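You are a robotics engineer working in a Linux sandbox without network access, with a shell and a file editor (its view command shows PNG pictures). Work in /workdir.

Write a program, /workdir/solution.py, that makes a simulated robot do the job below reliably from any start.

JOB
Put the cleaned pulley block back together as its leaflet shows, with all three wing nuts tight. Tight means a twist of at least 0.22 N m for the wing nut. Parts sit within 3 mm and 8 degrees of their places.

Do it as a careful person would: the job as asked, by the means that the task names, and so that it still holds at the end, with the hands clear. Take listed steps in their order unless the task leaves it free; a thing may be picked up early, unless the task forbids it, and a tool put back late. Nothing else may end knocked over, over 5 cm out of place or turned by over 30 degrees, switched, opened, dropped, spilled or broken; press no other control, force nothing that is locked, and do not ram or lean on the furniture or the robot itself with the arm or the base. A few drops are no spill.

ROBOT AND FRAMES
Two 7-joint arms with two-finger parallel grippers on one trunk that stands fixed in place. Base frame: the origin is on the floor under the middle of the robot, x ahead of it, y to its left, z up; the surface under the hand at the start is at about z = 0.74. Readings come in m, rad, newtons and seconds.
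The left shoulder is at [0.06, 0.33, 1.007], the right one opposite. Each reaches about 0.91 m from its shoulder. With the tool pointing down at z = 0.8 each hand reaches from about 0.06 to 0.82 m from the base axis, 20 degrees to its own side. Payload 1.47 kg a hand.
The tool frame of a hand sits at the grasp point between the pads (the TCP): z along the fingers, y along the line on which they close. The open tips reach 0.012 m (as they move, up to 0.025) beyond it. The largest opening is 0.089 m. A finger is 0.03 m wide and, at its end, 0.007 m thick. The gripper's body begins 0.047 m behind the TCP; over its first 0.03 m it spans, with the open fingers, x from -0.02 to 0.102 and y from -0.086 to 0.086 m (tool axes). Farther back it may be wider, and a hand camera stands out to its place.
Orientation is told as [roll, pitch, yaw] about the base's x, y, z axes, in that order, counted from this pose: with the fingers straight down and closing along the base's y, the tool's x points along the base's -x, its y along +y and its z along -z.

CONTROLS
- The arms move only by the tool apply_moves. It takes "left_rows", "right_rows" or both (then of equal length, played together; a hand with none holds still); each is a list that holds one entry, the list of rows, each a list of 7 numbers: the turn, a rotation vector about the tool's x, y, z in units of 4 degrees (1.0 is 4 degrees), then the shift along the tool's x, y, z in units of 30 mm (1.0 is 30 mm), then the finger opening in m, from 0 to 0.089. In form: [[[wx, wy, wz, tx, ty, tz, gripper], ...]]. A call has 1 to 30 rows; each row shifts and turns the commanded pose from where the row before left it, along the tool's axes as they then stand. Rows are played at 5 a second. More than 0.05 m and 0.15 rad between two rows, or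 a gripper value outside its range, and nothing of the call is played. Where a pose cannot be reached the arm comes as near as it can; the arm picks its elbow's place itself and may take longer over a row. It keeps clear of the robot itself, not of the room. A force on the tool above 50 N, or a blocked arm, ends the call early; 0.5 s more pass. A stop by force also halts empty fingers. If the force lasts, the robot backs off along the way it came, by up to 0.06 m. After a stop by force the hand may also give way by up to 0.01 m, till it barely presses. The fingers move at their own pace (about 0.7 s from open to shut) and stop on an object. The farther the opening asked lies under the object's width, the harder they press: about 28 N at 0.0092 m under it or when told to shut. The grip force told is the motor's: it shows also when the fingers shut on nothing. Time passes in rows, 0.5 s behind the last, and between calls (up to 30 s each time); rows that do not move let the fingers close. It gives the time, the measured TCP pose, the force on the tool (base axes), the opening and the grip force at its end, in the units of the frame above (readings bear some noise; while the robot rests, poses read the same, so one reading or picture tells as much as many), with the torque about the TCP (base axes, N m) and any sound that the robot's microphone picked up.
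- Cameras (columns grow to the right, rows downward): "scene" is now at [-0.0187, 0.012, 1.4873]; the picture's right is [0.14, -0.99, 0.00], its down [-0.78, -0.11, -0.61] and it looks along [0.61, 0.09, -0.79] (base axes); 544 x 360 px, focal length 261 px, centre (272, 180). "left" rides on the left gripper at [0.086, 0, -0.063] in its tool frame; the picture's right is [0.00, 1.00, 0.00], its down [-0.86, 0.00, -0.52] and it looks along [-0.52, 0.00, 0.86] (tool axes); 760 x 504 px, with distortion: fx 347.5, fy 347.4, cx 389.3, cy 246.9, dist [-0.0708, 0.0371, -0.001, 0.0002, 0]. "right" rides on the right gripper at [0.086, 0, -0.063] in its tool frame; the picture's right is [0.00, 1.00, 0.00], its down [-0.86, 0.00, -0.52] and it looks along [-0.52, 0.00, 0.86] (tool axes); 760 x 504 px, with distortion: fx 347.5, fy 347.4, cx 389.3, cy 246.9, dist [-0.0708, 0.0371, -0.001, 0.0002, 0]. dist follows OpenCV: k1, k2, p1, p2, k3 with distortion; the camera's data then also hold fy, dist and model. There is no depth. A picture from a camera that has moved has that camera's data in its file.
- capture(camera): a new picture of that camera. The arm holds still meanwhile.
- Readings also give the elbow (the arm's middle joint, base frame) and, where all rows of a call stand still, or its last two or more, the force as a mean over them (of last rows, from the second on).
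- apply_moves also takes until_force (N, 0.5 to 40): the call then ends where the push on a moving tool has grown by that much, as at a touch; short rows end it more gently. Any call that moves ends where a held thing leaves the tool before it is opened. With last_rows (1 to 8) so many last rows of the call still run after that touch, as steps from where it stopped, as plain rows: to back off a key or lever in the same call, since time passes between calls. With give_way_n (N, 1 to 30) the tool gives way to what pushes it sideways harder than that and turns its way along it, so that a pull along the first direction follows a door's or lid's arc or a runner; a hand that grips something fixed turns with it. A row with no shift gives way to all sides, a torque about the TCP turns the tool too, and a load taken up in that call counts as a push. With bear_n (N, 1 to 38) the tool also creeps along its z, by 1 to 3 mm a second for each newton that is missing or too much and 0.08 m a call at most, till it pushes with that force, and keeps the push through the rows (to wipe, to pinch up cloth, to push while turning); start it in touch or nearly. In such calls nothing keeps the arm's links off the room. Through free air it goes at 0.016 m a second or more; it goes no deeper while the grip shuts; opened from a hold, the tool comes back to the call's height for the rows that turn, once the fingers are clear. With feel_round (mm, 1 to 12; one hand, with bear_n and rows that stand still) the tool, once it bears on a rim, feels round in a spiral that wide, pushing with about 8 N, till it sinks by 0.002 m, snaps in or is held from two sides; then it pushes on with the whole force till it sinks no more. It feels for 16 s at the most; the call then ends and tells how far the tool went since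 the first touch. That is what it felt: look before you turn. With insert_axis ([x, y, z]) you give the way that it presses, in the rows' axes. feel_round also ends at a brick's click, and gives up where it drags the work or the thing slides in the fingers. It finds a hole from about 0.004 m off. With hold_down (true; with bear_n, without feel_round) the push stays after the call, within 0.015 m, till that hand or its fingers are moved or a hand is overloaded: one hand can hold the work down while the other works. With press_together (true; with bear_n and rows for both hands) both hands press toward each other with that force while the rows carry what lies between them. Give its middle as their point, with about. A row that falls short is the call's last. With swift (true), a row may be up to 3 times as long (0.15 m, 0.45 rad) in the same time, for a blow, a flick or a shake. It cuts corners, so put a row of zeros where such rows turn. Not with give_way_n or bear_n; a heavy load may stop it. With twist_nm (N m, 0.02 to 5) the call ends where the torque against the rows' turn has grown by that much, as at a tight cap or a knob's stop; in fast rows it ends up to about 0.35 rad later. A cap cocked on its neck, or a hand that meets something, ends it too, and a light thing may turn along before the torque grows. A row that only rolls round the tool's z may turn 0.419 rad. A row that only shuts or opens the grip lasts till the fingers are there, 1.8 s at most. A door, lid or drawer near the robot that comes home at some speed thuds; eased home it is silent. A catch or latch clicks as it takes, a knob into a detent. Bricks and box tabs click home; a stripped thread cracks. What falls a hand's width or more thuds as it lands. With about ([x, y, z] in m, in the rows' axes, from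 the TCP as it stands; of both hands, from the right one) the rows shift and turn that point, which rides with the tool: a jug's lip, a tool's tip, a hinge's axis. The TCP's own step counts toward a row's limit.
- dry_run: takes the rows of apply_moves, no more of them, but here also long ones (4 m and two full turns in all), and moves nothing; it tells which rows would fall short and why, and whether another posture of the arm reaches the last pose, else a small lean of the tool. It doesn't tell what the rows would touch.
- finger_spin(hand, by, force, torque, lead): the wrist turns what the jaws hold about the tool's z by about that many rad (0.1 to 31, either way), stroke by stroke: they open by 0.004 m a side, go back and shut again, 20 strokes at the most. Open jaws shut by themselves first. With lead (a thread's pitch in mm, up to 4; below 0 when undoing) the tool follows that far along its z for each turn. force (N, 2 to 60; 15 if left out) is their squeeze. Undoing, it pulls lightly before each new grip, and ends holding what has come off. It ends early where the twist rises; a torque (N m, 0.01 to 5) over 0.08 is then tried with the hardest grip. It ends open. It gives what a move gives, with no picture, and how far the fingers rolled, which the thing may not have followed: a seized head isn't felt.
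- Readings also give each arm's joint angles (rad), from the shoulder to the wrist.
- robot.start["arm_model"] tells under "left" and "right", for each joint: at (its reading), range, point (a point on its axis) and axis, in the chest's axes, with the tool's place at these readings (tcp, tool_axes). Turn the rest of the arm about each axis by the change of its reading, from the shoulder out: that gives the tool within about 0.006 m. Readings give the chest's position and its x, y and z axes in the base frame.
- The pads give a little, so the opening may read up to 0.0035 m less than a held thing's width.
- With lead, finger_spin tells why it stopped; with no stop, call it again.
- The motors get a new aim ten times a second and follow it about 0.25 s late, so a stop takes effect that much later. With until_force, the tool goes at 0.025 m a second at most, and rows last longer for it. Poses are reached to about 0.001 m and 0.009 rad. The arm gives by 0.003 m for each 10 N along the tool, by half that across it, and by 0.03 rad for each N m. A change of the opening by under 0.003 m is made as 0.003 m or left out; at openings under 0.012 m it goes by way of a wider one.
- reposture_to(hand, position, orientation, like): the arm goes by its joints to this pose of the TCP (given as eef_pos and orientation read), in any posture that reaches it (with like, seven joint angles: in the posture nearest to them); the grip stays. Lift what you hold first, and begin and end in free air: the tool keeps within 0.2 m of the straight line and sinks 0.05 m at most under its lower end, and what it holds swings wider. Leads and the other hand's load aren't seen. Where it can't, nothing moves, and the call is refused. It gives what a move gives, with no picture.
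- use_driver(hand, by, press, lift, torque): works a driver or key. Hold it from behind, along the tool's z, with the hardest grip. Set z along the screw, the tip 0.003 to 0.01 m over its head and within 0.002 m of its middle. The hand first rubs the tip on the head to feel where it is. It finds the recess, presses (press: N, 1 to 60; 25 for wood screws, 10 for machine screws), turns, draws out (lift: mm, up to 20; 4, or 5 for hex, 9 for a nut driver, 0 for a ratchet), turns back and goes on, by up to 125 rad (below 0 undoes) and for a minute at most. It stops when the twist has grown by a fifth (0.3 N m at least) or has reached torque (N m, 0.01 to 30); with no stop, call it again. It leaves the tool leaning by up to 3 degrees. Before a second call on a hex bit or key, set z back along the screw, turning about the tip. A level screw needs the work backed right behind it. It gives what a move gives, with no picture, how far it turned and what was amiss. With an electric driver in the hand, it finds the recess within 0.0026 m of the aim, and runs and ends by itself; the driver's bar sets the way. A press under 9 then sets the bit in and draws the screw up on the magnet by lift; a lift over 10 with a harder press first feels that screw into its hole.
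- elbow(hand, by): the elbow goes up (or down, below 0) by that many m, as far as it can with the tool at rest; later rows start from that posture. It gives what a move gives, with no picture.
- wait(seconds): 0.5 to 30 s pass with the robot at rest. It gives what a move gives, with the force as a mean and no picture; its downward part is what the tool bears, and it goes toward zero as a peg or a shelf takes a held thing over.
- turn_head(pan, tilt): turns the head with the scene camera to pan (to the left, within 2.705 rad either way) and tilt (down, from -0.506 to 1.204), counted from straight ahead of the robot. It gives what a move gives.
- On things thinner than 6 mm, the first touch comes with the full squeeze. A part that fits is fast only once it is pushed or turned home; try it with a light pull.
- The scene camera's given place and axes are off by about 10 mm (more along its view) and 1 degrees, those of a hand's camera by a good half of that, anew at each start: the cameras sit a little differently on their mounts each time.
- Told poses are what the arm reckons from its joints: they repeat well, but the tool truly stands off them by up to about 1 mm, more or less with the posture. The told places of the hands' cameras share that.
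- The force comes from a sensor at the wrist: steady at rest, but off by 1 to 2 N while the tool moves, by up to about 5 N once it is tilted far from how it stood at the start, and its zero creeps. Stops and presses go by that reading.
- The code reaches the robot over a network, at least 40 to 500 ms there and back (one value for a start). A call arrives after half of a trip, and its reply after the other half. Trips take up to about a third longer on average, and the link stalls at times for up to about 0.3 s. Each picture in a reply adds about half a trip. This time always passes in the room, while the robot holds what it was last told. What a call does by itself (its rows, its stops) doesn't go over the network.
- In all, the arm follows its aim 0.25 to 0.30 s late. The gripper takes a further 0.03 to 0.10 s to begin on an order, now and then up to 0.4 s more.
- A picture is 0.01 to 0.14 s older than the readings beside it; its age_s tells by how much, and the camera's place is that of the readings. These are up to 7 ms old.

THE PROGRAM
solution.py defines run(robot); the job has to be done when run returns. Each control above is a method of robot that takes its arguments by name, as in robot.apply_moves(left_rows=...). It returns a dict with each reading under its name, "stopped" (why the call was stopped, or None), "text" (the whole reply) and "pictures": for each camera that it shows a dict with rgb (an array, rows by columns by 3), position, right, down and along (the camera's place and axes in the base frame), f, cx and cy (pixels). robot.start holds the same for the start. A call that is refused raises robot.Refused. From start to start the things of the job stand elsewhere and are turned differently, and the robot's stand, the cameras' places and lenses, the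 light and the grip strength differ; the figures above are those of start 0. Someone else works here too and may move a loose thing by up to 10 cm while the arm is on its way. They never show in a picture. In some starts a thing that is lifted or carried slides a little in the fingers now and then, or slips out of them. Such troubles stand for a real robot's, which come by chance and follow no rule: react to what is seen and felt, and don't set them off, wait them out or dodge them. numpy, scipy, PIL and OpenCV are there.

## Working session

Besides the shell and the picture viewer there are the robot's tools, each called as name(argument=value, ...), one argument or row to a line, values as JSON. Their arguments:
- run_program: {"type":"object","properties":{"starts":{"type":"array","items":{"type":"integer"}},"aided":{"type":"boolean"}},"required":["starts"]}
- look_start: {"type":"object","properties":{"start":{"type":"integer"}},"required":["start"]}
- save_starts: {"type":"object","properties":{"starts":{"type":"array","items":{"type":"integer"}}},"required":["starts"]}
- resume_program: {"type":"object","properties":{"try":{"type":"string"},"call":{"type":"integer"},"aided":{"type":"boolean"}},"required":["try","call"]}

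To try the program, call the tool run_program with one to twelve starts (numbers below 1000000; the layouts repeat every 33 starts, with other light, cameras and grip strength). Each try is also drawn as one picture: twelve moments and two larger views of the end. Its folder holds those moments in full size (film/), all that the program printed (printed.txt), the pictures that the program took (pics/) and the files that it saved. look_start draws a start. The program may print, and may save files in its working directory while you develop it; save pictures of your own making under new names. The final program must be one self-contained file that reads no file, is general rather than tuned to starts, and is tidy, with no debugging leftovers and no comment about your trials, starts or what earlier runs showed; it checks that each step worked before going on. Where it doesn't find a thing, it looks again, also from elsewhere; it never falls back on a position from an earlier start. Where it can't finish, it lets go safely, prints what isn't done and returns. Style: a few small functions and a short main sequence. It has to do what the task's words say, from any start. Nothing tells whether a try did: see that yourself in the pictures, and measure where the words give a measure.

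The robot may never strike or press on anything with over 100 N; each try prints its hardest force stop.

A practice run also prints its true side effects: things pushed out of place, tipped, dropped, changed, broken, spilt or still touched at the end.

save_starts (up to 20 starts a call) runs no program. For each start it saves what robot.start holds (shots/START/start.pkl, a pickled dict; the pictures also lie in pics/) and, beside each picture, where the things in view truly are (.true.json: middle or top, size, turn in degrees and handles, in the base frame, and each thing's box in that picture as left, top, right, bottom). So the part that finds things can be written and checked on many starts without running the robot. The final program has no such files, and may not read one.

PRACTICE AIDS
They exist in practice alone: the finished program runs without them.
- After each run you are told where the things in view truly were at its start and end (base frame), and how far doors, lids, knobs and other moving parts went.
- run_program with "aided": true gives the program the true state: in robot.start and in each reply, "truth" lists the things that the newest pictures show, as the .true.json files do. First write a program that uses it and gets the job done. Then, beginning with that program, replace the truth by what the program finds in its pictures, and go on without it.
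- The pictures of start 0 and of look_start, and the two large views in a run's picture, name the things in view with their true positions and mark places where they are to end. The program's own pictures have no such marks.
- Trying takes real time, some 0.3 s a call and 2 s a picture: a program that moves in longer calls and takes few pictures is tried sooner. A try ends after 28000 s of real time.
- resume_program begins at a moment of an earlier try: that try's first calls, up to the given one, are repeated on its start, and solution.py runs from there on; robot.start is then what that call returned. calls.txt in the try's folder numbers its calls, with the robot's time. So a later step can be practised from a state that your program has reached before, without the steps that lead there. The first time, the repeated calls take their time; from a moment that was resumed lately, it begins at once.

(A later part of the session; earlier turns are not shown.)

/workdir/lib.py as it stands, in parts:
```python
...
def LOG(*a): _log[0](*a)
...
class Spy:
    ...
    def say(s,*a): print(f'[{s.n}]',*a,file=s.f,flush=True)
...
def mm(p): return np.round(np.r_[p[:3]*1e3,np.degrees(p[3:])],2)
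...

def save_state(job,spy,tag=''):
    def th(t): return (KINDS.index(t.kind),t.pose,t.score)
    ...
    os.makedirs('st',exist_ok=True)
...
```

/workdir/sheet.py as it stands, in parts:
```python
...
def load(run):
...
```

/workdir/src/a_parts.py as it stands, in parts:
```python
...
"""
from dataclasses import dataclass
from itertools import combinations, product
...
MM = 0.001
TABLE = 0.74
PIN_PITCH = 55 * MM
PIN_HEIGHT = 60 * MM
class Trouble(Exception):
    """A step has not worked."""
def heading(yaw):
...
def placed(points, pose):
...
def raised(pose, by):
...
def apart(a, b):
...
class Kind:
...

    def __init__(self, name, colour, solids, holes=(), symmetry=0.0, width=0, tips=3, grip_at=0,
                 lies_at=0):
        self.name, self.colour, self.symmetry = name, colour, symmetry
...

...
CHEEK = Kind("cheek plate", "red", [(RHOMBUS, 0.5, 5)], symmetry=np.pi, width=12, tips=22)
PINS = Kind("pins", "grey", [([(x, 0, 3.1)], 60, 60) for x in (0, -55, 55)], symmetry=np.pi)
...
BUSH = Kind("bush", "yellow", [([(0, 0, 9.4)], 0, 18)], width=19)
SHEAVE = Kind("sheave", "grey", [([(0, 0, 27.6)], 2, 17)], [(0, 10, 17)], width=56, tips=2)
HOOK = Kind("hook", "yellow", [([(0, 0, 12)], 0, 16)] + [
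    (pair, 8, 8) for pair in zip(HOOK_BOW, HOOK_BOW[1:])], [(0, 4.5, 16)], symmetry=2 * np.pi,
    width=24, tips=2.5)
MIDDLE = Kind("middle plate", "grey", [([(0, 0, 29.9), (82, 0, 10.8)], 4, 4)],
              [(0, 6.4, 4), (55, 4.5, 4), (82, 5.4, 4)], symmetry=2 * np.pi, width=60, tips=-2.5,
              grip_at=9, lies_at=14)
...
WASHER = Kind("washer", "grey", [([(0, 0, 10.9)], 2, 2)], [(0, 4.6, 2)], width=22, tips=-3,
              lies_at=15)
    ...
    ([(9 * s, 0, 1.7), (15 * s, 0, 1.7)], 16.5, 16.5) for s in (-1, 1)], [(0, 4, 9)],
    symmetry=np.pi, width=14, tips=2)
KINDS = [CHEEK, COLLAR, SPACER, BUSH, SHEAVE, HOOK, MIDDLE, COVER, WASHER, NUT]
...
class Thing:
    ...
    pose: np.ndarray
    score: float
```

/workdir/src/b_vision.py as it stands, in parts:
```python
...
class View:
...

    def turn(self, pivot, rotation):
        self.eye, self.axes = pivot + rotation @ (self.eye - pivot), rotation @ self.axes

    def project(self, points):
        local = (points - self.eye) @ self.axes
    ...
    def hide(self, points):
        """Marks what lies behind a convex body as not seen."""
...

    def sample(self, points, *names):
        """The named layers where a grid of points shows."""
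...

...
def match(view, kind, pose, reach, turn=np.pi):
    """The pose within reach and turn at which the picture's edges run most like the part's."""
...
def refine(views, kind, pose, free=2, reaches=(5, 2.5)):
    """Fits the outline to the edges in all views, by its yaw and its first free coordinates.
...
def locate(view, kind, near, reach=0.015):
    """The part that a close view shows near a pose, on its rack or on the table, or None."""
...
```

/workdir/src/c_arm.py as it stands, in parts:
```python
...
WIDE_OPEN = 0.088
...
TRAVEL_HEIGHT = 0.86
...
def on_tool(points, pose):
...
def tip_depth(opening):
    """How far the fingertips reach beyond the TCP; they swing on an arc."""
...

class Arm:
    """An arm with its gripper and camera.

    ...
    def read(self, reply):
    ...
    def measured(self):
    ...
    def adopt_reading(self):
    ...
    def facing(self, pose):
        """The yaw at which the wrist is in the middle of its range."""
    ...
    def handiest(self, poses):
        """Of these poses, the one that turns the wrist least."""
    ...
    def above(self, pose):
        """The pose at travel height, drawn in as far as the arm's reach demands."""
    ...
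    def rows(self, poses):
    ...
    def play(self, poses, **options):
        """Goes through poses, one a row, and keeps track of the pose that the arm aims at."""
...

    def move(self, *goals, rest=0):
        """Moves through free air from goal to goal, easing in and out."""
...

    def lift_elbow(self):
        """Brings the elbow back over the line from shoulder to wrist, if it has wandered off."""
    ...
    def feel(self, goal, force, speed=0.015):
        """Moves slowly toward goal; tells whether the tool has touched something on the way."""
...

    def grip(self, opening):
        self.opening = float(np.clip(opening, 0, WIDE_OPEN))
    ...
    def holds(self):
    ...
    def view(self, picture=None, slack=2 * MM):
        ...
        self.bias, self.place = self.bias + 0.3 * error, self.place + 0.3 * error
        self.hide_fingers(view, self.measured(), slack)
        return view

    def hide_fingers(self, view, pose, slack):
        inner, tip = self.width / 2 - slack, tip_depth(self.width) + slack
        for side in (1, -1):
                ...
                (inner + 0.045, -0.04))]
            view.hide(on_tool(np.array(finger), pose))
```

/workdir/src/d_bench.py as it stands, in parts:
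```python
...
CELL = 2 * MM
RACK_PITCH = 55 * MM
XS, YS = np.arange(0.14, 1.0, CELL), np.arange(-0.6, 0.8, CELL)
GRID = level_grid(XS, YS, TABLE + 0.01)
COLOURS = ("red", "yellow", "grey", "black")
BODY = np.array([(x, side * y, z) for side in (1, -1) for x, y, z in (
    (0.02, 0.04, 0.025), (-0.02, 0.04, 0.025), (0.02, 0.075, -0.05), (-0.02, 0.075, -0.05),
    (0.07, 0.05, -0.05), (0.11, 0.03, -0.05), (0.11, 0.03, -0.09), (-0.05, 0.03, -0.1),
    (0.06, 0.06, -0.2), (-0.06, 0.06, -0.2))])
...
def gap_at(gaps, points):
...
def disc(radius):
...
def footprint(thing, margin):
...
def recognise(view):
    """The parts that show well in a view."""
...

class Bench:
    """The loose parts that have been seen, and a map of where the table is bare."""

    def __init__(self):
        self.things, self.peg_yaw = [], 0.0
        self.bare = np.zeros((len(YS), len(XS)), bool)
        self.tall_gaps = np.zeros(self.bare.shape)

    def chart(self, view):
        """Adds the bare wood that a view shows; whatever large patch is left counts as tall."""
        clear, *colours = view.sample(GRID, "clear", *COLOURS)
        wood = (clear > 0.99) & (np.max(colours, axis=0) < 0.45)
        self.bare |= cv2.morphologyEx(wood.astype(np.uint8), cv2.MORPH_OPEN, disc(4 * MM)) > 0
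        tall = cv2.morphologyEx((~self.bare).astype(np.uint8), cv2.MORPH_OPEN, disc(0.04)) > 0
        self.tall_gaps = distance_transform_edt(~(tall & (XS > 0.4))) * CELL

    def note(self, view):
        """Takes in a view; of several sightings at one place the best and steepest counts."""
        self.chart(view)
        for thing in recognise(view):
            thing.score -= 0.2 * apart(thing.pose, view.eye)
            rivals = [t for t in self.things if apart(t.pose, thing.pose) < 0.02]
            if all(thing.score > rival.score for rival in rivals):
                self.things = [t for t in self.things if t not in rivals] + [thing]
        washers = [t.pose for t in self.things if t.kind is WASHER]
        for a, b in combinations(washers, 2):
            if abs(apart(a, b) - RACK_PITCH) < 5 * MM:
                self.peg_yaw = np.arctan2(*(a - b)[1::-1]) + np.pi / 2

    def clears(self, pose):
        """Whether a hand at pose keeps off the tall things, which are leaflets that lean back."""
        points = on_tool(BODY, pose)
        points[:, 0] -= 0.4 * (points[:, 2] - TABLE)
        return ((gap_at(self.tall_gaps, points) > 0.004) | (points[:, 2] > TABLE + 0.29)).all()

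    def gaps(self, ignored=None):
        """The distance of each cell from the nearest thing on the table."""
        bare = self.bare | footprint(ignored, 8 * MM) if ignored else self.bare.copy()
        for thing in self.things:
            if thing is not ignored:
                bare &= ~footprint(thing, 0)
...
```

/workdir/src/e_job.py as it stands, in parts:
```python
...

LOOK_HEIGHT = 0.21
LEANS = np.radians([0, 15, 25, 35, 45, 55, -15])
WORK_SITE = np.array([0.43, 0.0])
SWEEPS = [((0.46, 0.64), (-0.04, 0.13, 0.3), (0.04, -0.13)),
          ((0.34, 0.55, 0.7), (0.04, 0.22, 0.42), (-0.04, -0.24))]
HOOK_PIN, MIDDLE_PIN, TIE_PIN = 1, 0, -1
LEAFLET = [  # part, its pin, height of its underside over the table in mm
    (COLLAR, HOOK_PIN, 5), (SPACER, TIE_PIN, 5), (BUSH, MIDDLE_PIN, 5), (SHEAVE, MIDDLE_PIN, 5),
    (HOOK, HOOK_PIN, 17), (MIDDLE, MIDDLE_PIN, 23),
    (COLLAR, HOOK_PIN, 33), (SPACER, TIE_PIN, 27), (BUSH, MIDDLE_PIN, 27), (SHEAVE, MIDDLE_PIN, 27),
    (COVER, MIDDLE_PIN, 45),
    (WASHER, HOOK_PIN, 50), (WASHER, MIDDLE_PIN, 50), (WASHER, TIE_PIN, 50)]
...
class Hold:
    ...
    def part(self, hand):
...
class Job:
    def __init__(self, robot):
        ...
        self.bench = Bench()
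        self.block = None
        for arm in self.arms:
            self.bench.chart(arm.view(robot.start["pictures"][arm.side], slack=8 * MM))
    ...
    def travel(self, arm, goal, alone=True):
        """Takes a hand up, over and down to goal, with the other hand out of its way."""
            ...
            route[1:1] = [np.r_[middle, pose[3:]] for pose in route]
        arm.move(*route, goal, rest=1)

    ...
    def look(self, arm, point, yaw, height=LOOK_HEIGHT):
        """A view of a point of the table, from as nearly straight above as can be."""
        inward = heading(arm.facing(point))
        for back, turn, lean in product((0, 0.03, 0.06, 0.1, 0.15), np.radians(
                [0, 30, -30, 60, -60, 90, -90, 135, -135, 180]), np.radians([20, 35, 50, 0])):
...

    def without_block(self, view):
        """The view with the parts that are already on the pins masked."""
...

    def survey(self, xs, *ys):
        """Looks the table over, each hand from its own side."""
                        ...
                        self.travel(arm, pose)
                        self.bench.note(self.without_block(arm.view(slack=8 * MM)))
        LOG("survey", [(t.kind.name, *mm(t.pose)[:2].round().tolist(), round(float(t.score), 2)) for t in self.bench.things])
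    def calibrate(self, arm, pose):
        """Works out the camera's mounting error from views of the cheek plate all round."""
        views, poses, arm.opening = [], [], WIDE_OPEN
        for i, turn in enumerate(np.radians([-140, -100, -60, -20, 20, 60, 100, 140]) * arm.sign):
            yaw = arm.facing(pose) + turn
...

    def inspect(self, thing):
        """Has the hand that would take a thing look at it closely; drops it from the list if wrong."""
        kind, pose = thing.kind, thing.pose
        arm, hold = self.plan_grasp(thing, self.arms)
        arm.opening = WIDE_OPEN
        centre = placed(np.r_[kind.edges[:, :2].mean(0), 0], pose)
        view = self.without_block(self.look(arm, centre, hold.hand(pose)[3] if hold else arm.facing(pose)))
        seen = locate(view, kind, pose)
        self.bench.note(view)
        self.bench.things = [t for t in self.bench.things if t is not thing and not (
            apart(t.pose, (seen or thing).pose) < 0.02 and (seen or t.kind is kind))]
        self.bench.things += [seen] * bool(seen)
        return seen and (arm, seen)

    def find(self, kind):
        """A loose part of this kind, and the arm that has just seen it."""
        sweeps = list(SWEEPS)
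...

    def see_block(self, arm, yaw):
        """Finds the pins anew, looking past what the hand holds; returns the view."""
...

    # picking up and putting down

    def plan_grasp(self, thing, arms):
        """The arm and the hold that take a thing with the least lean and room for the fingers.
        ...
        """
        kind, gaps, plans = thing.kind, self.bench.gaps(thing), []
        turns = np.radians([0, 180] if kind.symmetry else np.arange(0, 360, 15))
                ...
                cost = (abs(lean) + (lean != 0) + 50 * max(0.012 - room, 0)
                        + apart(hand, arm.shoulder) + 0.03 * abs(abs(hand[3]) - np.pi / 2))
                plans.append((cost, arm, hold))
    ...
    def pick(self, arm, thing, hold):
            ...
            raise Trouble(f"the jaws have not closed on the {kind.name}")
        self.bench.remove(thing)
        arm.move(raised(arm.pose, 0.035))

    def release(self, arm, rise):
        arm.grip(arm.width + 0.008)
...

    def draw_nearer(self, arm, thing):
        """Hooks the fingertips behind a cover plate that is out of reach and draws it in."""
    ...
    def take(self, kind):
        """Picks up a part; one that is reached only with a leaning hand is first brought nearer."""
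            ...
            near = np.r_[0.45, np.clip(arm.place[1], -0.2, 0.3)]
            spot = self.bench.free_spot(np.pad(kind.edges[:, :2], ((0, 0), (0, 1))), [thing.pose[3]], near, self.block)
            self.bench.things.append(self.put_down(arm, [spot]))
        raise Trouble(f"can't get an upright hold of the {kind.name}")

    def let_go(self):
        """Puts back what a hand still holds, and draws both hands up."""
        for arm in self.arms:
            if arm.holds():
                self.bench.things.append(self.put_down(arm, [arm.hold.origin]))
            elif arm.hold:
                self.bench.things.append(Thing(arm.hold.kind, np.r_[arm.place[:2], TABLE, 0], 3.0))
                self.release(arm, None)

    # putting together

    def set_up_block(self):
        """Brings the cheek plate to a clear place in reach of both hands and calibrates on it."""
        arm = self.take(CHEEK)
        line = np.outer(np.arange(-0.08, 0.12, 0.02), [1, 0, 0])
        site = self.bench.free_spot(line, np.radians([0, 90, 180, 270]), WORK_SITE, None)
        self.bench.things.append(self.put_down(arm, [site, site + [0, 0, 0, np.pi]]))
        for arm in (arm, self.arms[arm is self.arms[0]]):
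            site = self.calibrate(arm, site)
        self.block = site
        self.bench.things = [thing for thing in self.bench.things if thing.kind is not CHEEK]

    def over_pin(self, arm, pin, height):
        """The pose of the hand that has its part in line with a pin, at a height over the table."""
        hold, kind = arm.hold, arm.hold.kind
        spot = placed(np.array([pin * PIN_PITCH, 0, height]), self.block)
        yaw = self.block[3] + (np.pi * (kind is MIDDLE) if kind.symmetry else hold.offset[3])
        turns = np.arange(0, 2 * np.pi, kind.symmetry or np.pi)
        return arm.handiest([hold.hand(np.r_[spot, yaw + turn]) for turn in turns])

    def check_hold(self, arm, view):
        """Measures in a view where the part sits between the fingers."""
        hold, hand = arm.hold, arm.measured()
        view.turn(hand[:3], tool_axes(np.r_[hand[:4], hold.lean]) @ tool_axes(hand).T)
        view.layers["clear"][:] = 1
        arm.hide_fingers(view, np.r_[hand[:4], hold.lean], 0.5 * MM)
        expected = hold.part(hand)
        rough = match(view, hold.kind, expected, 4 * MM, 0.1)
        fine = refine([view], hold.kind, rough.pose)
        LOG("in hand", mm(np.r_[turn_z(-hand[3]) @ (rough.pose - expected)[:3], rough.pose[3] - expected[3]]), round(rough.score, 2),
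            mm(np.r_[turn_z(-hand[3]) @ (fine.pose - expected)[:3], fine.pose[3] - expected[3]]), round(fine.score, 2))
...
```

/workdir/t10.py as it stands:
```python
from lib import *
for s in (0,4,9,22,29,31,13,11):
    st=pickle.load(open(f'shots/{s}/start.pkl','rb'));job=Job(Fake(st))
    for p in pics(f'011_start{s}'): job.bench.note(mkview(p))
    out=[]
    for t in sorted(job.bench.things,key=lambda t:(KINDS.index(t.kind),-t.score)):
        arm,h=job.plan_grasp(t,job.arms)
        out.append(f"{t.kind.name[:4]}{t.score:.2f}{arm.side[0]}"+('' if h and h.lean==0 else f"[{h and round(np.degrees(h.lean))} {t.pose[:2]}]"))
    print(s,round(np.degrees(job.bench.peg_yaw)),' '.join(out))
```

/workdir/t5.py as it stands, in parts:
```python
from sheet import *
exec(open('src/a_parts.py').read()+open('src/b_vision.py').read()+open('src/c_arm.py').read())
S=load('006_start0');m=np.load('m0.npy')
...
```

run_program(
  starts=[22,55,9,42,88],
  aided=true,
)

```text
start 22: the program ran to its end; ended at 823 s after 423 calls; force stops 0; side effects: none; picture: runs/014_start22/film.png
truly, at the start (base frame, m): red pinned cheek plate middle [0.6, 0.207, 0.77], turned -93.0 degrees; grooved sheave middle [0.675, 0.505, 0.748], turned 53.0 degrees; brass bush middle [0.406, 0.219, 0.749], turned -173.0 degrees; tall black spacer middle [0.509, 0.121, 0.749], turned 141.0 degrees; short silver collar middle [0.444, 0.04, 0.746], turned 82.0 degrees; grooved sheave middle [0.639, 0.048, 0.748], turned -125.0 degrees; brass bush middle [0.795, 0.134, 0.749], turned -155.0 degrees; tall black spacer middle [0.722, -0.033, 0.749], turned -47.0 degrees; short silver collar middle [0.55, 0.063, 0.746], turned 30.0 degrees; yellow hook middle [0.629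, 0.395, 0.748], turned -130.0 degrees; grey middle plate middle [0.746, -0.164, 0.756], turned -82.0 degrees; red cover plate middle [0.834, -0.139, 0.756], turned -82.0 degrees; wide washer middle [0.735, 0.19, 0.756], turned -90.0 degrees; wide washer middle [0.735, 0.135, 0.756], turned -90.0 degrees; wide washer middle [0.735, 0.08, 0.756], turned -90.0 degrees; wing nut middle [0.672, 0.251, 0.749], turned 48.0 degrees
truly, at the end (base frame, m): red pinned cheek plate middle [0.6, 0.207, 0.77], turned -93.0 degrees; grooved sheave middle [0.675, 0.505, 0.748], turned 53.0 degrees; brass bush middle [0.406, 0.219, 0.749], turned -173.0 degrees; tall black spacer middle [0.509, 0.121, 0.749], turned 141.0 degrees; short silver collar middle [0.442, 0.039, 0.746], turned 81.0 degrees; grooved sheave middle [0.639, 0.047, 0.748], turned -125.0 degrees; short silver collar middle [0.535, 0.073, 0.746], turned -8.0 degrees; yellow hook middle [0.622, 0.397, 0.748], turned -116.0 degrees; grey middle plate middle [0.746, -0.164, 0.756], turned -82.0 degrees; red cover plate middle [0.834, -0.139, 0.756], turned -82.0 degrees; wide washer middle [0.735, 0.19, 0.756], turned -90.0 degrees; wide washer middle [0.735, 0.135, 0.756], turned -90.0 degrees; wide washer middle [0.735, 0.08, 0.756], turned -90.0 degrees; wing nut middle [0.672, 0.25, 0.749], turned 48.0 degrees; wing nut middle [0.645, -0.025, 0.749], turned -91.0 degrees; washer rest middle [0.735, 0.135, 0.747], turned -90.0 degrees

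start 55: the program ran to its end; ended at 841 s after 423 calls; force stops 0; side effects: none; picture: runs/014_start55/film.png
truly, at the start (base frame, m): red pinned cheek plate middle [0.6, 0.207, 0.77], turned -93.0 degrees; grooved sheave middle [0.675, 0.505, 0.748], turned 53.0 degrees; brass bush middle [0.406, 0.219, 0.749], turned -173.0 degrees; tall black spacer middle [0.509, 0.121, 0.749], turned 141.0 degrees; short silver collar middle [0.444, 0.04, 0.746], turned 82.0 degrees; grooved sheave middle [0.639, 0.048, 0.748], turned -125.0 degrees; brass bush middle [0.795, 0.134, 0.749], turned -155.0 degrees; tall black spacer middle [0.722, -0.033, 0.749], turned -47.0 degrees; short silver collar middle [0.55, 0.063, 0.746], turned 30.0 degrees; yellow hook middle [0.629, 0.395, 0.748], turned -130.0 degrees; grey middle plate middle [0.746, -0.164, 0.756], turned -82.0 degrees; red cover plate middle [0.834, -0.139, 0.756], turned -82.0 degrees; wide washer middle [0.735, 0.19, 0.756], turned -90.0 degrees; wide washer middle [0.735, 0.135, 0.756], turned -90.0 degrees; wing nut middle [0.672, 0.251, 0.749], turned 48.0 degrees; wing nut middle [0.654, -0.125, 0.749], turned 68.0 degrees
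truly, at the end (base frame, m): red pinned cheek plate middle [0.6, 0.207, 0.77], turned -93.0 degrees; grooved sheave middle [0.675, 0.505, 0.748], turned 53.0 degrees; grooved sheave middle [0.639, 0.045, 0.748], turned -125.0 degrees; brass bush middle [0.795, 0.134, 0.749], turned -155.0 degrees; yellow hook middle [0.621, 0.398, 0.748], turned -115.0 degrees; grey middle plate middle [0.746, -0.164, 0.756], turned -82.0 degrees; red cover plate middle [0.834, -0.139, 0.756], turned -82.0 degrees; wide washer middle [0.735, 0.19, 0.756], turned -90.0 degrees; wing nut middle [0.663, 0.196, 0.749], turned 50.0 degrees; washer rest middle [0.735, 0.135, 0.747], turned -90.0 degrees; rusty size fourteen socket middle [0.565, -0.45, 0.753], turned -90.0 degrees; rusty size twenty-four socket middle [0.565, -0.385, 0.758], turned -90.0 degrees; rusty size seventeen socket middle [0.565, -0.32, 0.754], turned -90.0 degrees; rusty size twenty-two socket middle [0.63, -0.45, 0.756], turned -90.0 degrees; rusty size twelve socket middle [0.63, -0.385, 0.752], turned -90.0 degrees; rusty size nineteen socket middle [0.63, -0.32, 0.755], turned -90.0 degrees

start 9: the program ran to its end; ended at 989 s after 426 calls; force stops 0; side effects: none; picture: runs/014_start9/film.png
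truly, at the start (base frame, m): red pinned cheek plate middle [0.581, 0.186, 0.77], turned 79.0 degrees; grooved sheave middle [0.667, 0.502, 0.748], turned 113.0 degrees; brass bush middle [0.475, 0.238, 0.749], turned -151.0 degrees; tall black spacer middle [0.513, 0.401, 0.749], turned 14.0 degrees; short silver collar middle [0.505, 0.348, 0.746], turned -165.0 degrees; grooved sheave middle [0.616, 0.414, 0.748], turned -90.0 degrees; brass bush middle [0.736, 0.385, 0.749], turned 150.0 degrees; tall black spacer middle [0.412, 0.053, 0.749], turned 20.0 degrees; short silver collar middle [0.556, -0.092, 0.746], turned -101.0 degrees; yellow hook middle [0.727, 0.294, 0.748], turned 82.0 degrees; grey middle plate middle [0.734, -0.121, 0.756], turned -102.0 degrees; red cover plate middle [0.825, -0.128, 0.756], turned -102.0 degrees; wide washer middle [0.673, 0.163, 0.756], turned -83.0 degrees; wide washer middle [0.679, 0.108, 0.756], turned -83.0 degrees; wide washer middle [0.685, 0.054, 0.756], turned -83.0 degrees; wing nut middle [0.648, -0.063, 0.749], turned -114.0 degrees
truly, at the end (base frame, m): red pinned cheek plate middle [0.581, 0.186, 0.77], turned 79.0 degrees; short silver collar middle [0.466, 0.364, 0.746], turned -172.0 degrees; tall black spacer middle [0.413, 0.052, 0.749], turned 20.0 degrees; short silver collar middle [0.504, -0.039, 0.746], turned -29.0 degrees; grey middle plate middle [0.734, -0.121, 0.756], turned -102.0 degrees; red cover plate middle [0.825, -0.128, 0.756], turned -102.0 degrees; wide washer middle [0.673, 0.163, 0.756], turned -83.0 degrees; wide washer middle [0.679, 0.108, 0.756], turned -83.0 degrees; wide washer middle [0.685, 0.054, 0.756], turned -83.0 degrees; wing nut middle [0.648, -0.063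, 0.749], turned -114.0 degrees; wing nut middle [0.424, 0.198, 0.749], turned -85.0 degrees; wing nut middle [0.563, -0.178, 0.749], turned -121.0 degrees; washer rest middle [0.679, 0.108, 0.747], turned -83.0 degrees; rusty size fourteen socket middle [0.515, -0.45, 0.753], turned -90.0 degrees; rusty size twenty-four socket middle [0.515, -0.385, 0.758], turned -90.0 degrees; rusty size seventeen socket middle [0.515, -0.32, 0.754], turned -90.0 degrees

start 42: the program ran to its end; ended at 964 s after 423 calls; force stops 0; side effects: none; picture: runs/014_start42/film.png
truly, at the start (base frame, m): red pinned cheek plate middle [0.581, 0.186, 0.77], turned 79.0 degrees; grooved sheave middle [0.667, 0.502, 0.748], turned 113.0 degrees; brass bush middle [0.475, 0.238, 0.749], turned -151.0 degrees; tall black spacer middle [0.513, 0.401, 0.749], turned 14.0 degrees; short silver collar middle [0.505, 0.348, 0.746], turned -165.0 degrees; grooved sheave middle [0.616, 0.414, 0.748], turned -90.0 degrees; brass bush middle [0.736, 0.385, 0.749], turned 150.0 degrees; tall black spacer middle [0.412, 0.053, 0.749], turned 20.0 degrees; short silver collar middle [0.556, -0.092, 0.746], turned -101.0 degrees; yellow hook middle [0.727, 0.294, 0.748], turned 82.0 degrees; grey middle plate middle [0.734, -0.121, 0.756], turned -102.0 degrees; red cover plate middle [0.825, -0.128, 0.756], turned -102.0 degrees; wide washer middle [0.673, 0.163, 0.756], turned -83.0 degrees; wide washer middle [0.679, 0.108, 0.756], turned -83.0 degrees; wide washer middle [0.685, 0.054, 0.756], turned -83.0 degrees; wing nut middle [0.648, -0.063, 0.749], turned -114.0 degrees
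truly, at the end (base frame, m): red pinned cheek plate middle [0.581, 0.186, 0.77], turned 79.0 degrees; grooved sheave middle [0.667, 0.502, 0.748], turned 113.0 degrees; brass bush middle [0.475, 0.238, 0.749], turned -152.0 degrees; tall black spacer middle [0.512, 0.402, 0.749], turned 13.0 degrees; short silver collar middle [0.538, 0.308, 0.746], turned -165.0 degrees; grooved sheave middle [0.616, 0.416, 0.748], turned -90.0 degrees; brass bush middle [0.736, 0.385, 0.749], turned 150.0 degrees; tall black spacer middle [0.411, 0.054, 0.749], turned 19.0 degrees; short silver collar middle [0.556, -0.094, 0.746], turned -101.0 degrees; yellow hook middle [0.727, 0.294, 0.748], turned 82.0 degrees; grey middle plate middle [0.734, -0.121, 0.756], turned -102.0 degrees; red cover plate middle [0.825, -0.128, 0.756], turned -102.0 degrees; wing nut middle [0.648, -0.063, 0.749], turned -114.0 degrees; wing nut middle [0.457, 0.159, 0.749], turned -51.0 degrees; wing nut middle [0.563, -0.178, 0.749], turned -121.0 degrees; rusty size fourteen socket middle [0.515, -0.45, 0.753], turned -90.0 degrees

start 88: the program ran to its end; ended at 830 s after 421 calls; force stops 0; side effects: none; picture: runs/014_start88/film.png
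truly, at the start (base frame, m): red pinned cheek plate middle [0.6, 0.207, 0.77], turned -93.0 degrees; grooved sheave middle [0.676, 0.504, 0.748], turned 53.0 degrees; brass bush middle [0.406, 0.218, 0.749], turned -173.0 degrees; tall black spacer middle [0.509, 0.121, 0.749], turned 141.0 degrees; short silver collar middle [0.444, 0.04, 0.746], turned 82.0 degrees; grooved sheave middle [0.639, 0.047, 0.748], turned -125.0 degrees; brass bush middle [0.795, 0.134, 0.749], turned -155.0 degrees; tall black spacer middle [0.722, -0.033, 0.749], turned -47.0 degrees; short silver collar middle [0.55, 0.063, 0.746], turned 30.0 degrees; yellow hook middle [0.629, 0.395, 0.748], turned -130.0 degrees; grey middle plate middle [0.746, -0.164, 0.756], turned -82.0 degrees; red cover plate middle [0.834, -0.14, 0.756], turned -82.0 degrees; wide washer middle [0.735, 0.19, 0.756], turned -90.0 degrees; wide washer middle [0.735, 0.135, 0.756], turned -90.0 degrees; wide washer middle [0.735, 0.08, 0.756], turned -90.0 degrees; wing nut middle [0.672, 0.251, 0.749], turned 48.0 degrees
truly, at the end (base frame, m): red pinned cheek plate middle [0.6, 0.207, 0.77], turned -93.0 degrees; brass bush middle [0.406, 0.218, 0.749], turned -173.0 degrees; tall black spacer middle [0.451, 0.113, 0.749], turned 141.0 degrees; short silver collar middle [0.445, 0.039, 0.746], turned 82.0 degrees; grooved sheave middle [0.641, 0.047, 0.748], turned -125.0 degrees; short silver collar middle [0.551, 0.061, 0.746], turned 30.0 degrees; yellow hook middle [0.624, 0.399, 0.748], turned -115.0 degrees; grey middle plate middle [0.746, -0.164, 0.756], turned -82.0 degrees; red cover plate middle [0.834, -0.14, 0.756], turned -82.0 degrees; wide washer middle [0.735, 0.19, 0.756],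 turned -90.0 degrees; wide washer middle [0.735, 0.135, 0.756], turned -90.0 degrees; wing nut middle [0.674, 0.251, 0.749], turned 48.0 degrees; washer rest middle [0.735, 0.135, 0.747], turned -90.0 degrees; rusty size fourteen socket middle [0.565, -0.45, 0.753], turned -90.0 degrees; rusty size twenty-four socket middle [0.565, -0.385, 0.758], turned -90.0 degrees; rusty size seventeen socket middle [0.565, -0.32, 0.754], turned -90.0 degrees
```

```bash
cd /workdir && for s in 22 55 88 9 42; do echo == $s $(./lg 014_start$s | grep -c ' ok '); ./lg 014_start$s | grep LOST | sed "s/stopped in row//; s/the commanded.*measured one//; s/'size'.*'yaw'/yaw/" | cut -c1-220;  ./lg 014_start$s | grep ' ok ' | awk '{ if ($NF>1.6||$NF<-1.6) print }'; done; ./lg 014_start22 | grep ' ok ' | head -14
```

```text
== 22 42
[55] LOST collar hard dt 1.4 h 35 w 0.0 22.3  4 (left hand): the held thing left the tool; the comman (array([ -1.,  -1., -58.]), 0.746, {yaw: 81.0, 'tilt': 0, 'foot_top_z': [0.74, 0.752]})
[189] LOST collar soft dt 3.3 h 75 w 0.0173 0.0  7 (left hand): the held thing left the tool; the comman (array([ 31., -29., -98.]), 0.746, {yaw: -8.0, 'tilt': 0, 'foot_top_z': [0.74, 0.752]})
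== 55 43
[126] LOST wing nut hard dt 0.0 h 0 w 0.0 22.5 miss (array([ -9., -56., -18.]), 0.749, {yaw: 49.0, 'tilt': 0, 'foot_top_z': [0.74, 0.758]})
== 88 43
[196] LOST spacer hard dt 0.0 h 0 w 0.0 21.1 miss (array([-59.,  -6., -19.]), 0.749, {yaw: 141.0, 'tilt': 0, 'foot_top_z': [0.74, 0.758]})
== 9 37
[126] LOST collar soft dt 6.6 h 75 w 0.0172 0.0  5 (left hand): the held thing left the tool; the comman (array([-44.,  54., -97.]), 0.746, {yaw: -165.0, 'tilt': 0, 'foot_top_z': [0.74, 0.752]})
[161] LOST spacer soft dt 4.7 h 75 w 0.0124 0.0  11 (left hand): the held thing left the tool; the comma (array([ -8.,  55., -95.]), 0.748, {yaw: 29.0, 'tilt': 90, 'foot_top_z': [0.738, 0.758]})
[215] LOST bush soft dt 8.4 h 15 w 0.0156 0.1  10 (left hand): the held thing left the tool; the comma (array([  1.,  -0., -34.]), 0.749, {yaw: -165.0, 'tilt': 0, 'foot_top_z': [0.74, 0.758]})
[239] LOST collar hard dt 0.0 h 0 w 0.0 22.6 miss (array([ 24., -64., -22.]), 0.746, {yaw: -172.0, 'tilt': 0, 'foot_top_z': [0.74, 0.752]})
[256] LOST sheave hard dt 3.6 h 75 w 0.0 22.3  5 (left hand): the held thing left the tool; the comman (array([  2.,   1., -91.]), 0.748, {yaw: -92.0, 'tilt': 0, 'foot_top_z': [0.74, 0.757]})
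[292] LOST wing nut hard dt 6.9 h 75 w 0.0 22.7  6 (left hand): the held thing left the tool; the comman (array([-29.,  35., -93.]), 0.749, {yaw: -85.0, 'tilt': 0, 'foot_top_z': [0.74, 0.758]})
[408] LOST collar soft dt 4.5 h 75 w 0.0168 0.0  10 (left hand): the held thing left the tool; the comma (array([ 76.,  -5., -98.]), 0.746, {yaw: -29.0, 'tilt': 180, 'foot_top_z': [0.74, 0.752]})
[335] ok bush soft 0.0184 16.5 0.0184 dz 2.1
== 42 42
[108] LOST collar hard dt 0.0 h 0 w 0.0 21.5 miss (array([ 33., -42., -23.]), 0.746, {yaw: -164.0, 'tilt': 0, 'foot_top_z': [0.74, 0.752]})
[304] ok collar hard 0.0191 28.3 0.0191 dz -2.0
[37] ok sheave hard 0.056 28.2 0.056 dz 0.4
[46] ok sheave soft 0.056 16.7 0.056 dz -0.7
[62] ok collar soft 0.0192 16.3 0.0192 dz 0.6
[71] ok collar hard 0.0199 28.0 0.0199 dz 0.3
[80] ok collar soft 0.0199 18.0 0.0199 dz -0.2
[89] ok spacer hard 0.0156 27.7 0.0156 dz 0.0
[98] ok spacer soft 0.0156 18.1 0.0156 dz 0.3
[107] ok hook hard 0.0239 28.1 0.0239 dz 0.1
[116] ok hook soft 0.0239 16.7 0.0232 dz -0.6
[125] ok wing nut hard 0.0152 27.6 0.0152 dz 0.0
[134] ok wing nut soft 0.0152 16.8 0.0152 dz -0.3
[143] ok sheave hard 0.056 27.8 0.056 dz 0.2
[152] ok sheave soft 0.056 16.3 0.056 dz 0.1
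[161] ok collar hard 0.0192 28.1 0.0192 dz 0.4
```

```bash
cd /workdir && python3 - <<'E'
s=open('src/d_bench.py').read()
i=s.index('class Bench:')
s=s[:i]+'''class Bench:
    """What is known of the table: loose parts, emptied racks, the block, and where it is bare."""

    def __init__(self):
        self.things, self.racks, self.stack = [], [], []
        self.block, self.peg_yaw = None, 0.0
        self.bare = np.zeros((len(YS), len(XS)), bool)
        self.tall_gaps = np.zeros(self.bare.shape)

    def place_of(self, kind, pin, level):
        """The pose that a part has on the block."""
        spot = placed(np.array([pin * PIN_PITCH, 0, level * MM]), self.block)
        return np.r_[spot, self.block[3] + np.pi * (kind is MIDDLE)]

    def stacked(self):
        return [Thing(step[0], self.place_of(*step)) for step in self.stack]

    def chart(self, view):
        """Adds the bare wood that a view shows; whatever large patch is left counts as tall."""
        clear, *colours = view.sample(GRID, "clear", *COLOURS)
        wood = (clear > 0.99) & (np.max(colours, axis=0) < 0.45)
        self.bare |= cv2.morphologyEx(wood.astype(np.uint8), cv2.MORPH_OPEN, disc(4 * MM)) > 0
        tall = cv2.morphologyEx((~self.bare).astype(np.uint8), cv2.MORPH_OPEN, disc(0.04)) > 0
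        self.tall_gaps = distance_transform_edt(~(tall & (XS > 0.4))) * CELL

    def note(self, view):
        """Takes in a view; of several sightings at one place the best and steepest counts."""
        view = view.without(self.stacked())
        self.chart(view)
        for thing in recognise(view):
            thing.score -= 0.2 * apart(thing.pose, view.eye)
            if all(thing.score > rival.score for rival in self.near(thing)):
                self.enter(thing)
        washers = [thing.pose for thing in self.things if thing.kind is WASHER]
        for a, b in combinations(washers, 2):
            if abs(apart(a, b) - RACK_PITCH) < 5 * MM:
                self.peg_yaw = np.arctan2(*(a - b)[1::-1]) + np.pi / 2

    def near(self, thing):
        return [other for other in self.things if apart(other.pose, thing.pose) < 0.015]

    def enter(self, thing):
        self.things = [other for other in self.things if other not in self.near(thing)] + [thing]

    def remove(self, thing):
        self.things = [other for other in self.things if other is not thing]
        self.bare |= footprint(thing, 8 * MM)
        if thing.pose[2] == thing.kind.lies_at > TABLE:
            self.racks.append(Thing(thing.kind, raised(thing.pose, -thing.kind.top)))

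    def clears(self, pose):
        """Whether a hand at pose keeps off the tall things, which are leaflets that lean back."""
        points = on_tool(BODY, pose)
        points[:, 0] -= 0.4 * (points[:, 2] - TABLE)
        return ((gap_at(self.tall_gaps, points) > 0.004) | (points[:, 2] > TABLE + 0.29)).all()

    def gaps(self, floor, ignored=None):
        """The distance of each cell from whatever is unknown or stands higher than floor."""
        known, free = self.things + self.racks + self.stacked(), self.bare.copy()
        for thing in known:
            free |= footprint(thing, 0.014)
        for thing in known:
            if thing is not ignored and thing.pose[2] + thing.kind.top > floor:
                free &= ~footprint(thing, 0)
        return distance_transform_edt(free) * CELL

    def free_spot(self, points, yaws, near):
        """The pose near a place at which points have the most bare table around them."""
        gaps = self.gaps(TABLE)
        spots = np.array([(x, y, TABLE, yaw) for x in np.arange(0.3, 0.58, 0.01)
                          for y in np.arange(-0.15, 0.151, 0.01) + near[1] for yaw in yaws])
        return max(spots, key=lambda spot: min(gap_at(gaps, placed(points, spot)).min(), 0.06)
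                   - 0.05 * apart(spot, near))
'''
open('src/d_bench.py','w').write(s)

s=open('src/a_parts.py').read()
s=s.replace("    score: float\n","    score: float = 0.0\n")
s=s.replace("lies_at=0):","lies_at=0):").replace("width=0, tips=3,","width=0, tips=1.5,").replace("width=56, tips=2)","width=56)").replace("width=24, tips=2.5)","width=24)").replace("width=14, tips=2)","width=15)")
s=s.replace("from dataclasses import","from copy import copy\nfrom dataclasses import")
open('src/a_parts.py','w').write(s)

s=open('src/b_vision.py').read()
s=s.replace('''    def turn(self, pivot, rotation):
        self.eye, self.axes = pivot + rotation @ (self.eye - pivot), rotation @ self.axes

''','')
s=s.replace('''    def sample(self, points, *names):''','''    def without(self, things):
        """The same view with these things masked."""
        view = copy(self)
        view.layers = {**self.layers, "clear": self.layers["clear"].copy()}
        for thing in things:
            for xy, normals in thing.kind.outlines:
                ring = np.pad(xy + 2 * MM * normals, ((0, 0), (0, 1)))
                view.hide(placed(np.vstack([ring, ring + [0, 0, thing.kind.top]]), thing.pose))
        return view

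    def sample(self, points, *names):''')
open('src/b_vision.py','w').write(s)

s=open('src/c_arm.py').read()
i=s.index('    def move(self');j=s.index('    def lift_elbow')
s=s[:i]+'''    def follow(self, poses):
        """Goes through poses in free air and makes sure of the last."""
        self.play(poses)
        if not self.stopped and np.linalg.norm(self.place - poses[-1][:3]) > 2 * MM:
            self.play(np.linspace(self.pose, poses[-1], 4)[1:])
        if self.stopped or np.linalg.norm(self.place - poses[-1][:3]) > 4 * MM:
            raise Trouble(f"the {self.side} arm has not got where it was sent")

    def move(self, *goals):
        self.follow(np.vstack([eased(a, b) for a, b in zip((self.pose, *goals), goals)
                               if b is goals[-1] or not np.allclose(a, b)] + [goals[-1]]))

'''+s[j:]
s=s.replace('''class Arm:
''','''def eased(start, goal, step=0.045):
    """Poses along a straight way, one a row, that start and end slowly."""
    change = goal - start
    size = max(np.linalg.norm(change[:3]) / step, np.abs(change[3:]).sum() / 0.135)
    shares = np.r_[0.3, 0.7, np.ones(max(int(size), 1) - 1), 0.7, 0.3]
    return start + np.outer(np.cumsum(shares) / shares.sum(), change)


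class Arm:
''')
s=s.replace('''        self.hide_fingers(view, self.measured(), slack)
        return view

    def hide_fingers(self, view, pose, slack):
''','').replace("view.hide(on_tool(np.array(finger), pose))\n","view.hide(on_tool(np.array(finger), self.measured()))\n        return view\n")
s=s.replace('''    def grip(self, opening):''','''    def feel_round(self, force):
        """Bears down and feels round for the hole that the held part has missed."""
        self.read(self.robot.apply_moves(**{f"{self.side}_rows": [self.rows([self.pose] * 5)]},
                                         bear_n=force, feel_round=3, insert_axis=(-self.axes[2]).tolist()))
        self.adopt_reading()

    def grip(self, opening):''')
open('src/c_arm.py','w').write(s)

s=open('src/e_job.py').read()
def swap(s,a,b,new):
    i=s.index(a);j=s.index(b,i) if b else len(s);return s[:i]+new+s[j:]
s=s.replace("        self.block = None\n","        self.sighted_by = None\n")
s=s.replace("arm.move(*route, goal, rest=1)",'''arm.move(*route, goal)

    def carry(self, arm, goal):
        """Takes the held part to goal just above the loose parts, and higher only over the block."""
        hold, gaps = arm.hold, self.bench.gaps(TABLE + 0.025)
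        low = hold.hand(np.r_[0, 0, TABLE + CARRY_HEIGHT, 0])[2]
        way = eased(arm.pose, goal, 0.03)
        reach = max(hold.kind.radius, 0.04) + 0.015 + 0.15 * abs(np.sin(goal[4]))
        heights = np.where(gap_at(gaps, way) < reach, low + OVER_PINS - CARRY_HEIGHT, low)
        run = np.linalg.norm(way[:, None, :2] - way[:, :2], axis=2)
        way[:, 2] = np.max(heights - np.maximum(run - 0.02, 0), axis=1)
        start = np.r_[arm.pose[:2], way[0, 2], arm.pose[3:]]
        arm.follow(np.vstack([eased(arm.pose, start), way, eased(way[-1], goal)]))''')
s=s.replace("LOOK_HEIGHT = 0.21\n","LOOK_HEIGHT = 0.21\nCARRY_HEIGHT = 0.034\nOVER_PINS = 0.072\n")
s=swap(s,"    def without_block","    def survey","")
s=s.replace("self.bench.note(self.without_block(arm.view(slack=8 * MM)))","self.bench.note(arm.view(slack=8 * MM))")
s=s.replace('''        views, poses, arm.opening = [], [], WIDE_OPEN
''','''        views, poses = [], []
''')
s=s.replace('''        inward = heading(arm.facing(point))
        for back''','''        inward, arm.opening = heading(arm.facing(point)), WIDE_OPEN
        for back''')
s=swap(s,"    def inspect","    def find",'''    def inspect(self, thing):
        """Has the hand that would take a thing look at it closely; forgets it if it isn't there."""
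        kind, pose, bench = thing.kind, thing.pose, self.bench
        arm, hold = self.plan_grasp(thing, self.arms)
        if bench.stack and self.sighted_by is not arm:
            self.see_block(arm)
        centre = placed(np.r_[kind.edges[:, :2].mean(0), 0], pose)
        view = self.look(arm, centre, hold.hand(pose)[3] if hold else arm.facing(pose))
        bench.note(view)
        bench.things = [t for t in bench.things if t not in bench.near(thing) or t.kind is not kind]
        seen = locate(view, kind, pose)
        if seen:
            bench.enter(seen)
            return arm, seen

''')
s=swap(s,"    def see_block","    # picking up",'''    def see_block(self, arm):
        """Finds the pins anew, as this hand's camera has them; returns the view."""
        bench = self.bench
        for aside in (0, 0.04, -0.04, 0):
            yaw = arm.handiest([np.r_[bench.block + [0, 0, 0, turn], 0] for turn in (0, np.pi)])[3]
            view = self.look(arm, bench.block[:3] + aside * heading(yaw + np.pi / 2), yaw)
            rough = match(view, PINS, bench.block, 0.012, 0.15)
            if rough.score < 0.55:
                rough = match(view, PINS, bench.block, 0.12)
            fine = refine([view], PINS, rough.pose, 2, (2.5, 2))
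            LOG("block", arm.side, mm(fine.pose - bench.block), round(rough.score, 2), round(fine.score, 2))
            if rough.score > 0.55 and fine.score > 0.5:
                moved, bench.block = apart(fine.pose, bench.block), fine.pose
                if moved < 0.015:
                    self.sighted_by = arm
                    return view
        raise Trouble("the pins are not to be seen")

''')
s=s.replace("kind, gaps, plans = thing.kind, self.bench.gaps(thing), []","kind, gaps, plans = thing.kind, self.bench.gaps(thing.pose[2] + 2 * MM, thing), []")
s=s.replace('''+ apart(hand, arm.shoulder) + 0.03 * abs(abs(hand[3]) - np.pi / 2))''','''+ apart(hand, arm.shoulder) + 0.03 * abs(hand[3] - arm.facing(hand)))''')
s=s.replace('''        self.bench.remove(thing)
        arm.move(raised(arm.pose, 0.035))
''','''        self.bench.remove(thing)
''')
s=swap(s,"    def release","    def draw_nearer",'''    def release(self, arm):
        arm.grip(arm.width + 0.008)
        arm.hold = None
        arm.move(arm.above(arm.pose))

    def put_down(self, arm, poses):
        """Sets the held part down at the one of these poses that suits the wrist best."""
        hold = arm.hold
        hand = arm.handiest([hold.hand(pose) for pose in poses])
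        self.carry(arm, raised(hand, 0.015))
        arm.feel(raised(hand, -4 * MM), 4)
        pose = hold.part(arm.measured())
        self.bench.enter(Thing(hold.kind, np.r_[pose[:2], poses[0][2], pose[3]], 3.0))
        self.release(arm)

''')
s=s.replace('''            spot = self.bench.free_spot(np.pad(kind.edges[:, :2], ((0, 0), (0, 1))), [thing.pose[3]], near, self.block)
            self.bench.things.append(self.put_down(arm, [spot]))''','''            rim = np.pad(kind.edges[:, :2], ((0, 0), (0, 1)))
            self.put_down(arm, [self.bench.free_spot(rim, [thing.pose[3]], near)])''')
s=swap(s,"    def let_go",None,'''    def let_go(self):
        """Puts back what a hand still holds, and draws both hands up."""
        for arm in self.arms:
            if arm.holds():
                self.put_down(arm, [arm.hold.origin])
            elif arm.hold:
                self.bench.things.append(Thing(arm.hold.kind, np.r_[arm.place[:2], TABLE, 0], 3.0))
                self.release(arm)
            elif arm.pose[2] < TRAVEL_HEIGHT - 0.005:
                arm.move(arm.above(arm.pose))

    # putting together

    def set_up_block(self):
        """Brings the cheek plate to a clear place in reach of both hands and calibrates on it."""
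        arm, bench = self.take(CHEEK), self.bench
        line = np.outer(np.arange(-0.08, 0.12, 0.02), [1, 0, 0])
        site = bench.free_spot(line, np.radians([0, 90, 180, 270]), WORK_SITE)
        self.put_down(arm, [site, site + [0, 0, 0, np.pi]])
        for arm in (arm, self.arms[arm is self.arms[0]]):
            site = self.calibrate(arm, site)
        bench.block, bench.stack = site, [(CHEEK, MIDDLE_PIN, 0), (PINS, MIDDLE_PIN, 0)]
        bench.things = [thing for thing in bench.things if thing.kind is not CHEEK]

    def put_on(self, arm, kind, pin, level):
        """Lowers the held part down its pin and lets go of it there."""
        place = self.bench.place_of(kind, pin, level)
        place[3] += 0 if kind.symmetry else arm.hold.offset[3]
        turns = np.arange(0, 2 * np.pi, kind.symmetry or np.pi)
        seat = arm.handiest([arm.hold.hand(place + [0, 0, 0, turn]) for turn in turns])
        self.carry(arm, raised(seat, OVER_PINS - level * MM))
        self.sighted_by, slack = None, 4 * MM - min(kind.tips, 0)
        arm.feel(raised(seat, PIN_HEIGHT + 3 * MM - level * MM), 4, 0.02)
        for force in (10, 35) if kind is SHEAVE else (10,):
            if arm.place[2] > seat[2] + slack and arm.holds():
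                arm.feel(np.r_[arm.pose[:2], seat[2] - 4 * MM, seat[3:]], 5, 0.018)
                LOG("seat", kind.name, bool(arm.stopped), mm(arm.measured() - seat), arm.force)
            if arm.place[2] > seat[2] + slack and arm.holds():
                arm.feel_round(force if arm.place[2] > seat[2] + 0.02 or kind is not SHEAVE else 35)
                LOG("felt round", mm(arm.measured() - seat), arm.force, arm.robot.last["text"][:400])
        if kind is SHEAVE:
            slack = 0.02
        if not -2.5 * MM < arm.place[2] - seat[2] < slack or not arm.holds():
            raise Trouble(f"the {kind.name} has not gone down its pin")
        self.release(arm)

    def press_home(self, arm, place):
        """Presses a sheave, which may sit tight on its bush, down with the fingertips."""
        arm.opening = 0.03
        top = raised(place, SHEAVE.top + tip_depth(arm.opening))
        hand = arm.handiest([np.r_[top + [0, 0, 0, turn], 0] for turn in (0, np.pi)])
        self.travel(arm, raised(hand, 0.025))
        arm.feel(raised(hand, -3 * MM), 5, 0.02)
        LOG("press", mm(arm.measured() - hand))
        if arm.place[2] > hand[2] + 1 * MM:
            arm.feel(raised(hand, -0.025), 38, 0.01)
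            LOG("pressed", mm(arm.measured() - hand))
        rest, self.sighted_by = arm.place[2] - hand[2], None
        arm.move(arm.above(arm.pose))
        return abs(rest) < 2.2 * MM

    def is_on(self, kind, pin, level):
        arm = min(self.arms, key=lambda arm: apart(arm.pose, self.bench.block))
        view = self.see_block(arm)
        place = self.bench.place_of(kind, pin, level)
        shown = match(view, kind, place, 2 * MM, 0.3)
        LOG("on", kind.name, round(shown.score, 2), mm(shown.pose - place))
        return shown.score > 0.5 and (kind is not SHEAVE or self.press_home(arm, place))

    def fit(self, kind, pin, level):
        for _ in range(6):
            try:
                self.put_on(self.take(kind), kind, pin, level)
            except Trouble as trouble:
                LOG("TROUBLE", trouble)
                self.let_go()
            if self.is_on(kind, pin, level):
                return self.bench.stack.append((kind, pin, level))
        raise Trouble(f"the {kind.name} won't go on")

    def persist(self, step, *details):
        """Does a step, starting over when it doesn't work."""
        for tries_left in reversed(range(5)):
            try:
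                return step(*details)
            except Trouble as trouble:
                LOG("TROUBLE", trouble)
                self.let_go()
                if not tries_left:
                    raise
''')
open('src/e_job.py','w').write(s)

s=open('lib.py').read()
i=s.index('def save_state')
s=s[:i]+'''class _P(pickle.Pickler):
    def persistent_id(s,o):
        if isinstance(o,Kind): return ('kind',[k for k,v in globals().items() if v is o and k.isupper()][0])
        if isinstance(o,Spy): return ('robot',)
def save_state(job,spy,tag=''):
    import zlib,io
    os.makedirs('st',exist_ok=True);f=io.BytesIO();tg=job.bench.tall_gaps;job.bench.tall_gaps=None;_P(f).dump(job);job.bench.tall_gaps=tg
    open(f'st/{spy.n}.pkl','wb').write(zlib.compress(f.getvalue()));spy.say('STATE',tag,'t',spy.last['time_s'])
def load_state(spy,run,n):
    import zlib,io
    class U(pickle.Unpickler):
        def persistent_load(s,p): return globals()[p[1]] if p[0]=='kind' else spy
    job=U(io.BytesIO(zlib.decompress(open((glob.glob(f'/workdir/runs/{run}/st/{n}.pkl')+glob.glob(f'/workdir/runs/{run}*/st/{n}.pkl'))[0],'rb').read()))).load()
    B=job.bench;tall=cv2.morphologyEx((~B.bare).astype(np.uint8),cv2.MORPH_OPEN,disc(0.04))>0
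    B.tall_gaps=distance_transform_edt(~(tall&(XS>0.4)))*CELL
    if spy: spy.n=n
    return job
'''
open('lib.py','w').write(s)
E
grep -n "rest=" src/*.py; python3 t10.py | head -3 | cut -c1-200
cat > solution.py <<'E'
import sys; sys.path.insert(0,'/workdir')
from lib import *
def run(robot):
    spy=Spy(robot);job=Job(spy)
    try:
        job.survey(*SWEEPS[0]);save_state(job,spy,'survey')
        job.persist(job.set_up_block);save_state(job,spy,'block')
        for step in LEAFLET:
            job.fit(*step);save_state(job,spy,step[0].name)
    except Trouble as t: print('FAILED',t)
E
```

```text
0 5 chee0.94r coll0.98r coll0.92r[45 [ 0.89 -0.13]] spac0.95l spac0.93l bush0.88l bush0.87l shea0.95l shea0.93l hook0.97l midd0.97r cove0.92r wash0.98l wash0.97l wash0.96l wing0.88l wing0.84r wing0.82
4 15 chee0.91l coll0.98r coll0.95r spac0.96r spac0.94l bush0.89r bush0.86l shea0.96l shea0.93l hook0.94l midd0.95r cove0.88r[None [ 0.79 -0.28]] wash0.97l[15 [0.76 0.05]] wash0.96r[25 [ 0.78 -0.01]] w
9 6 chee0.92l coll0.96l coll0.95r spac0.94l spac0.94l bush0.88l bush0.86l shea0.94l shea0.91l hook0.92l midd0.95r[15 [ 0.74 -0.09]] cove0.68r[None [ 0.83 -0.13]] wash0.98l wash0.96l wash0.95l wing0.90
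```

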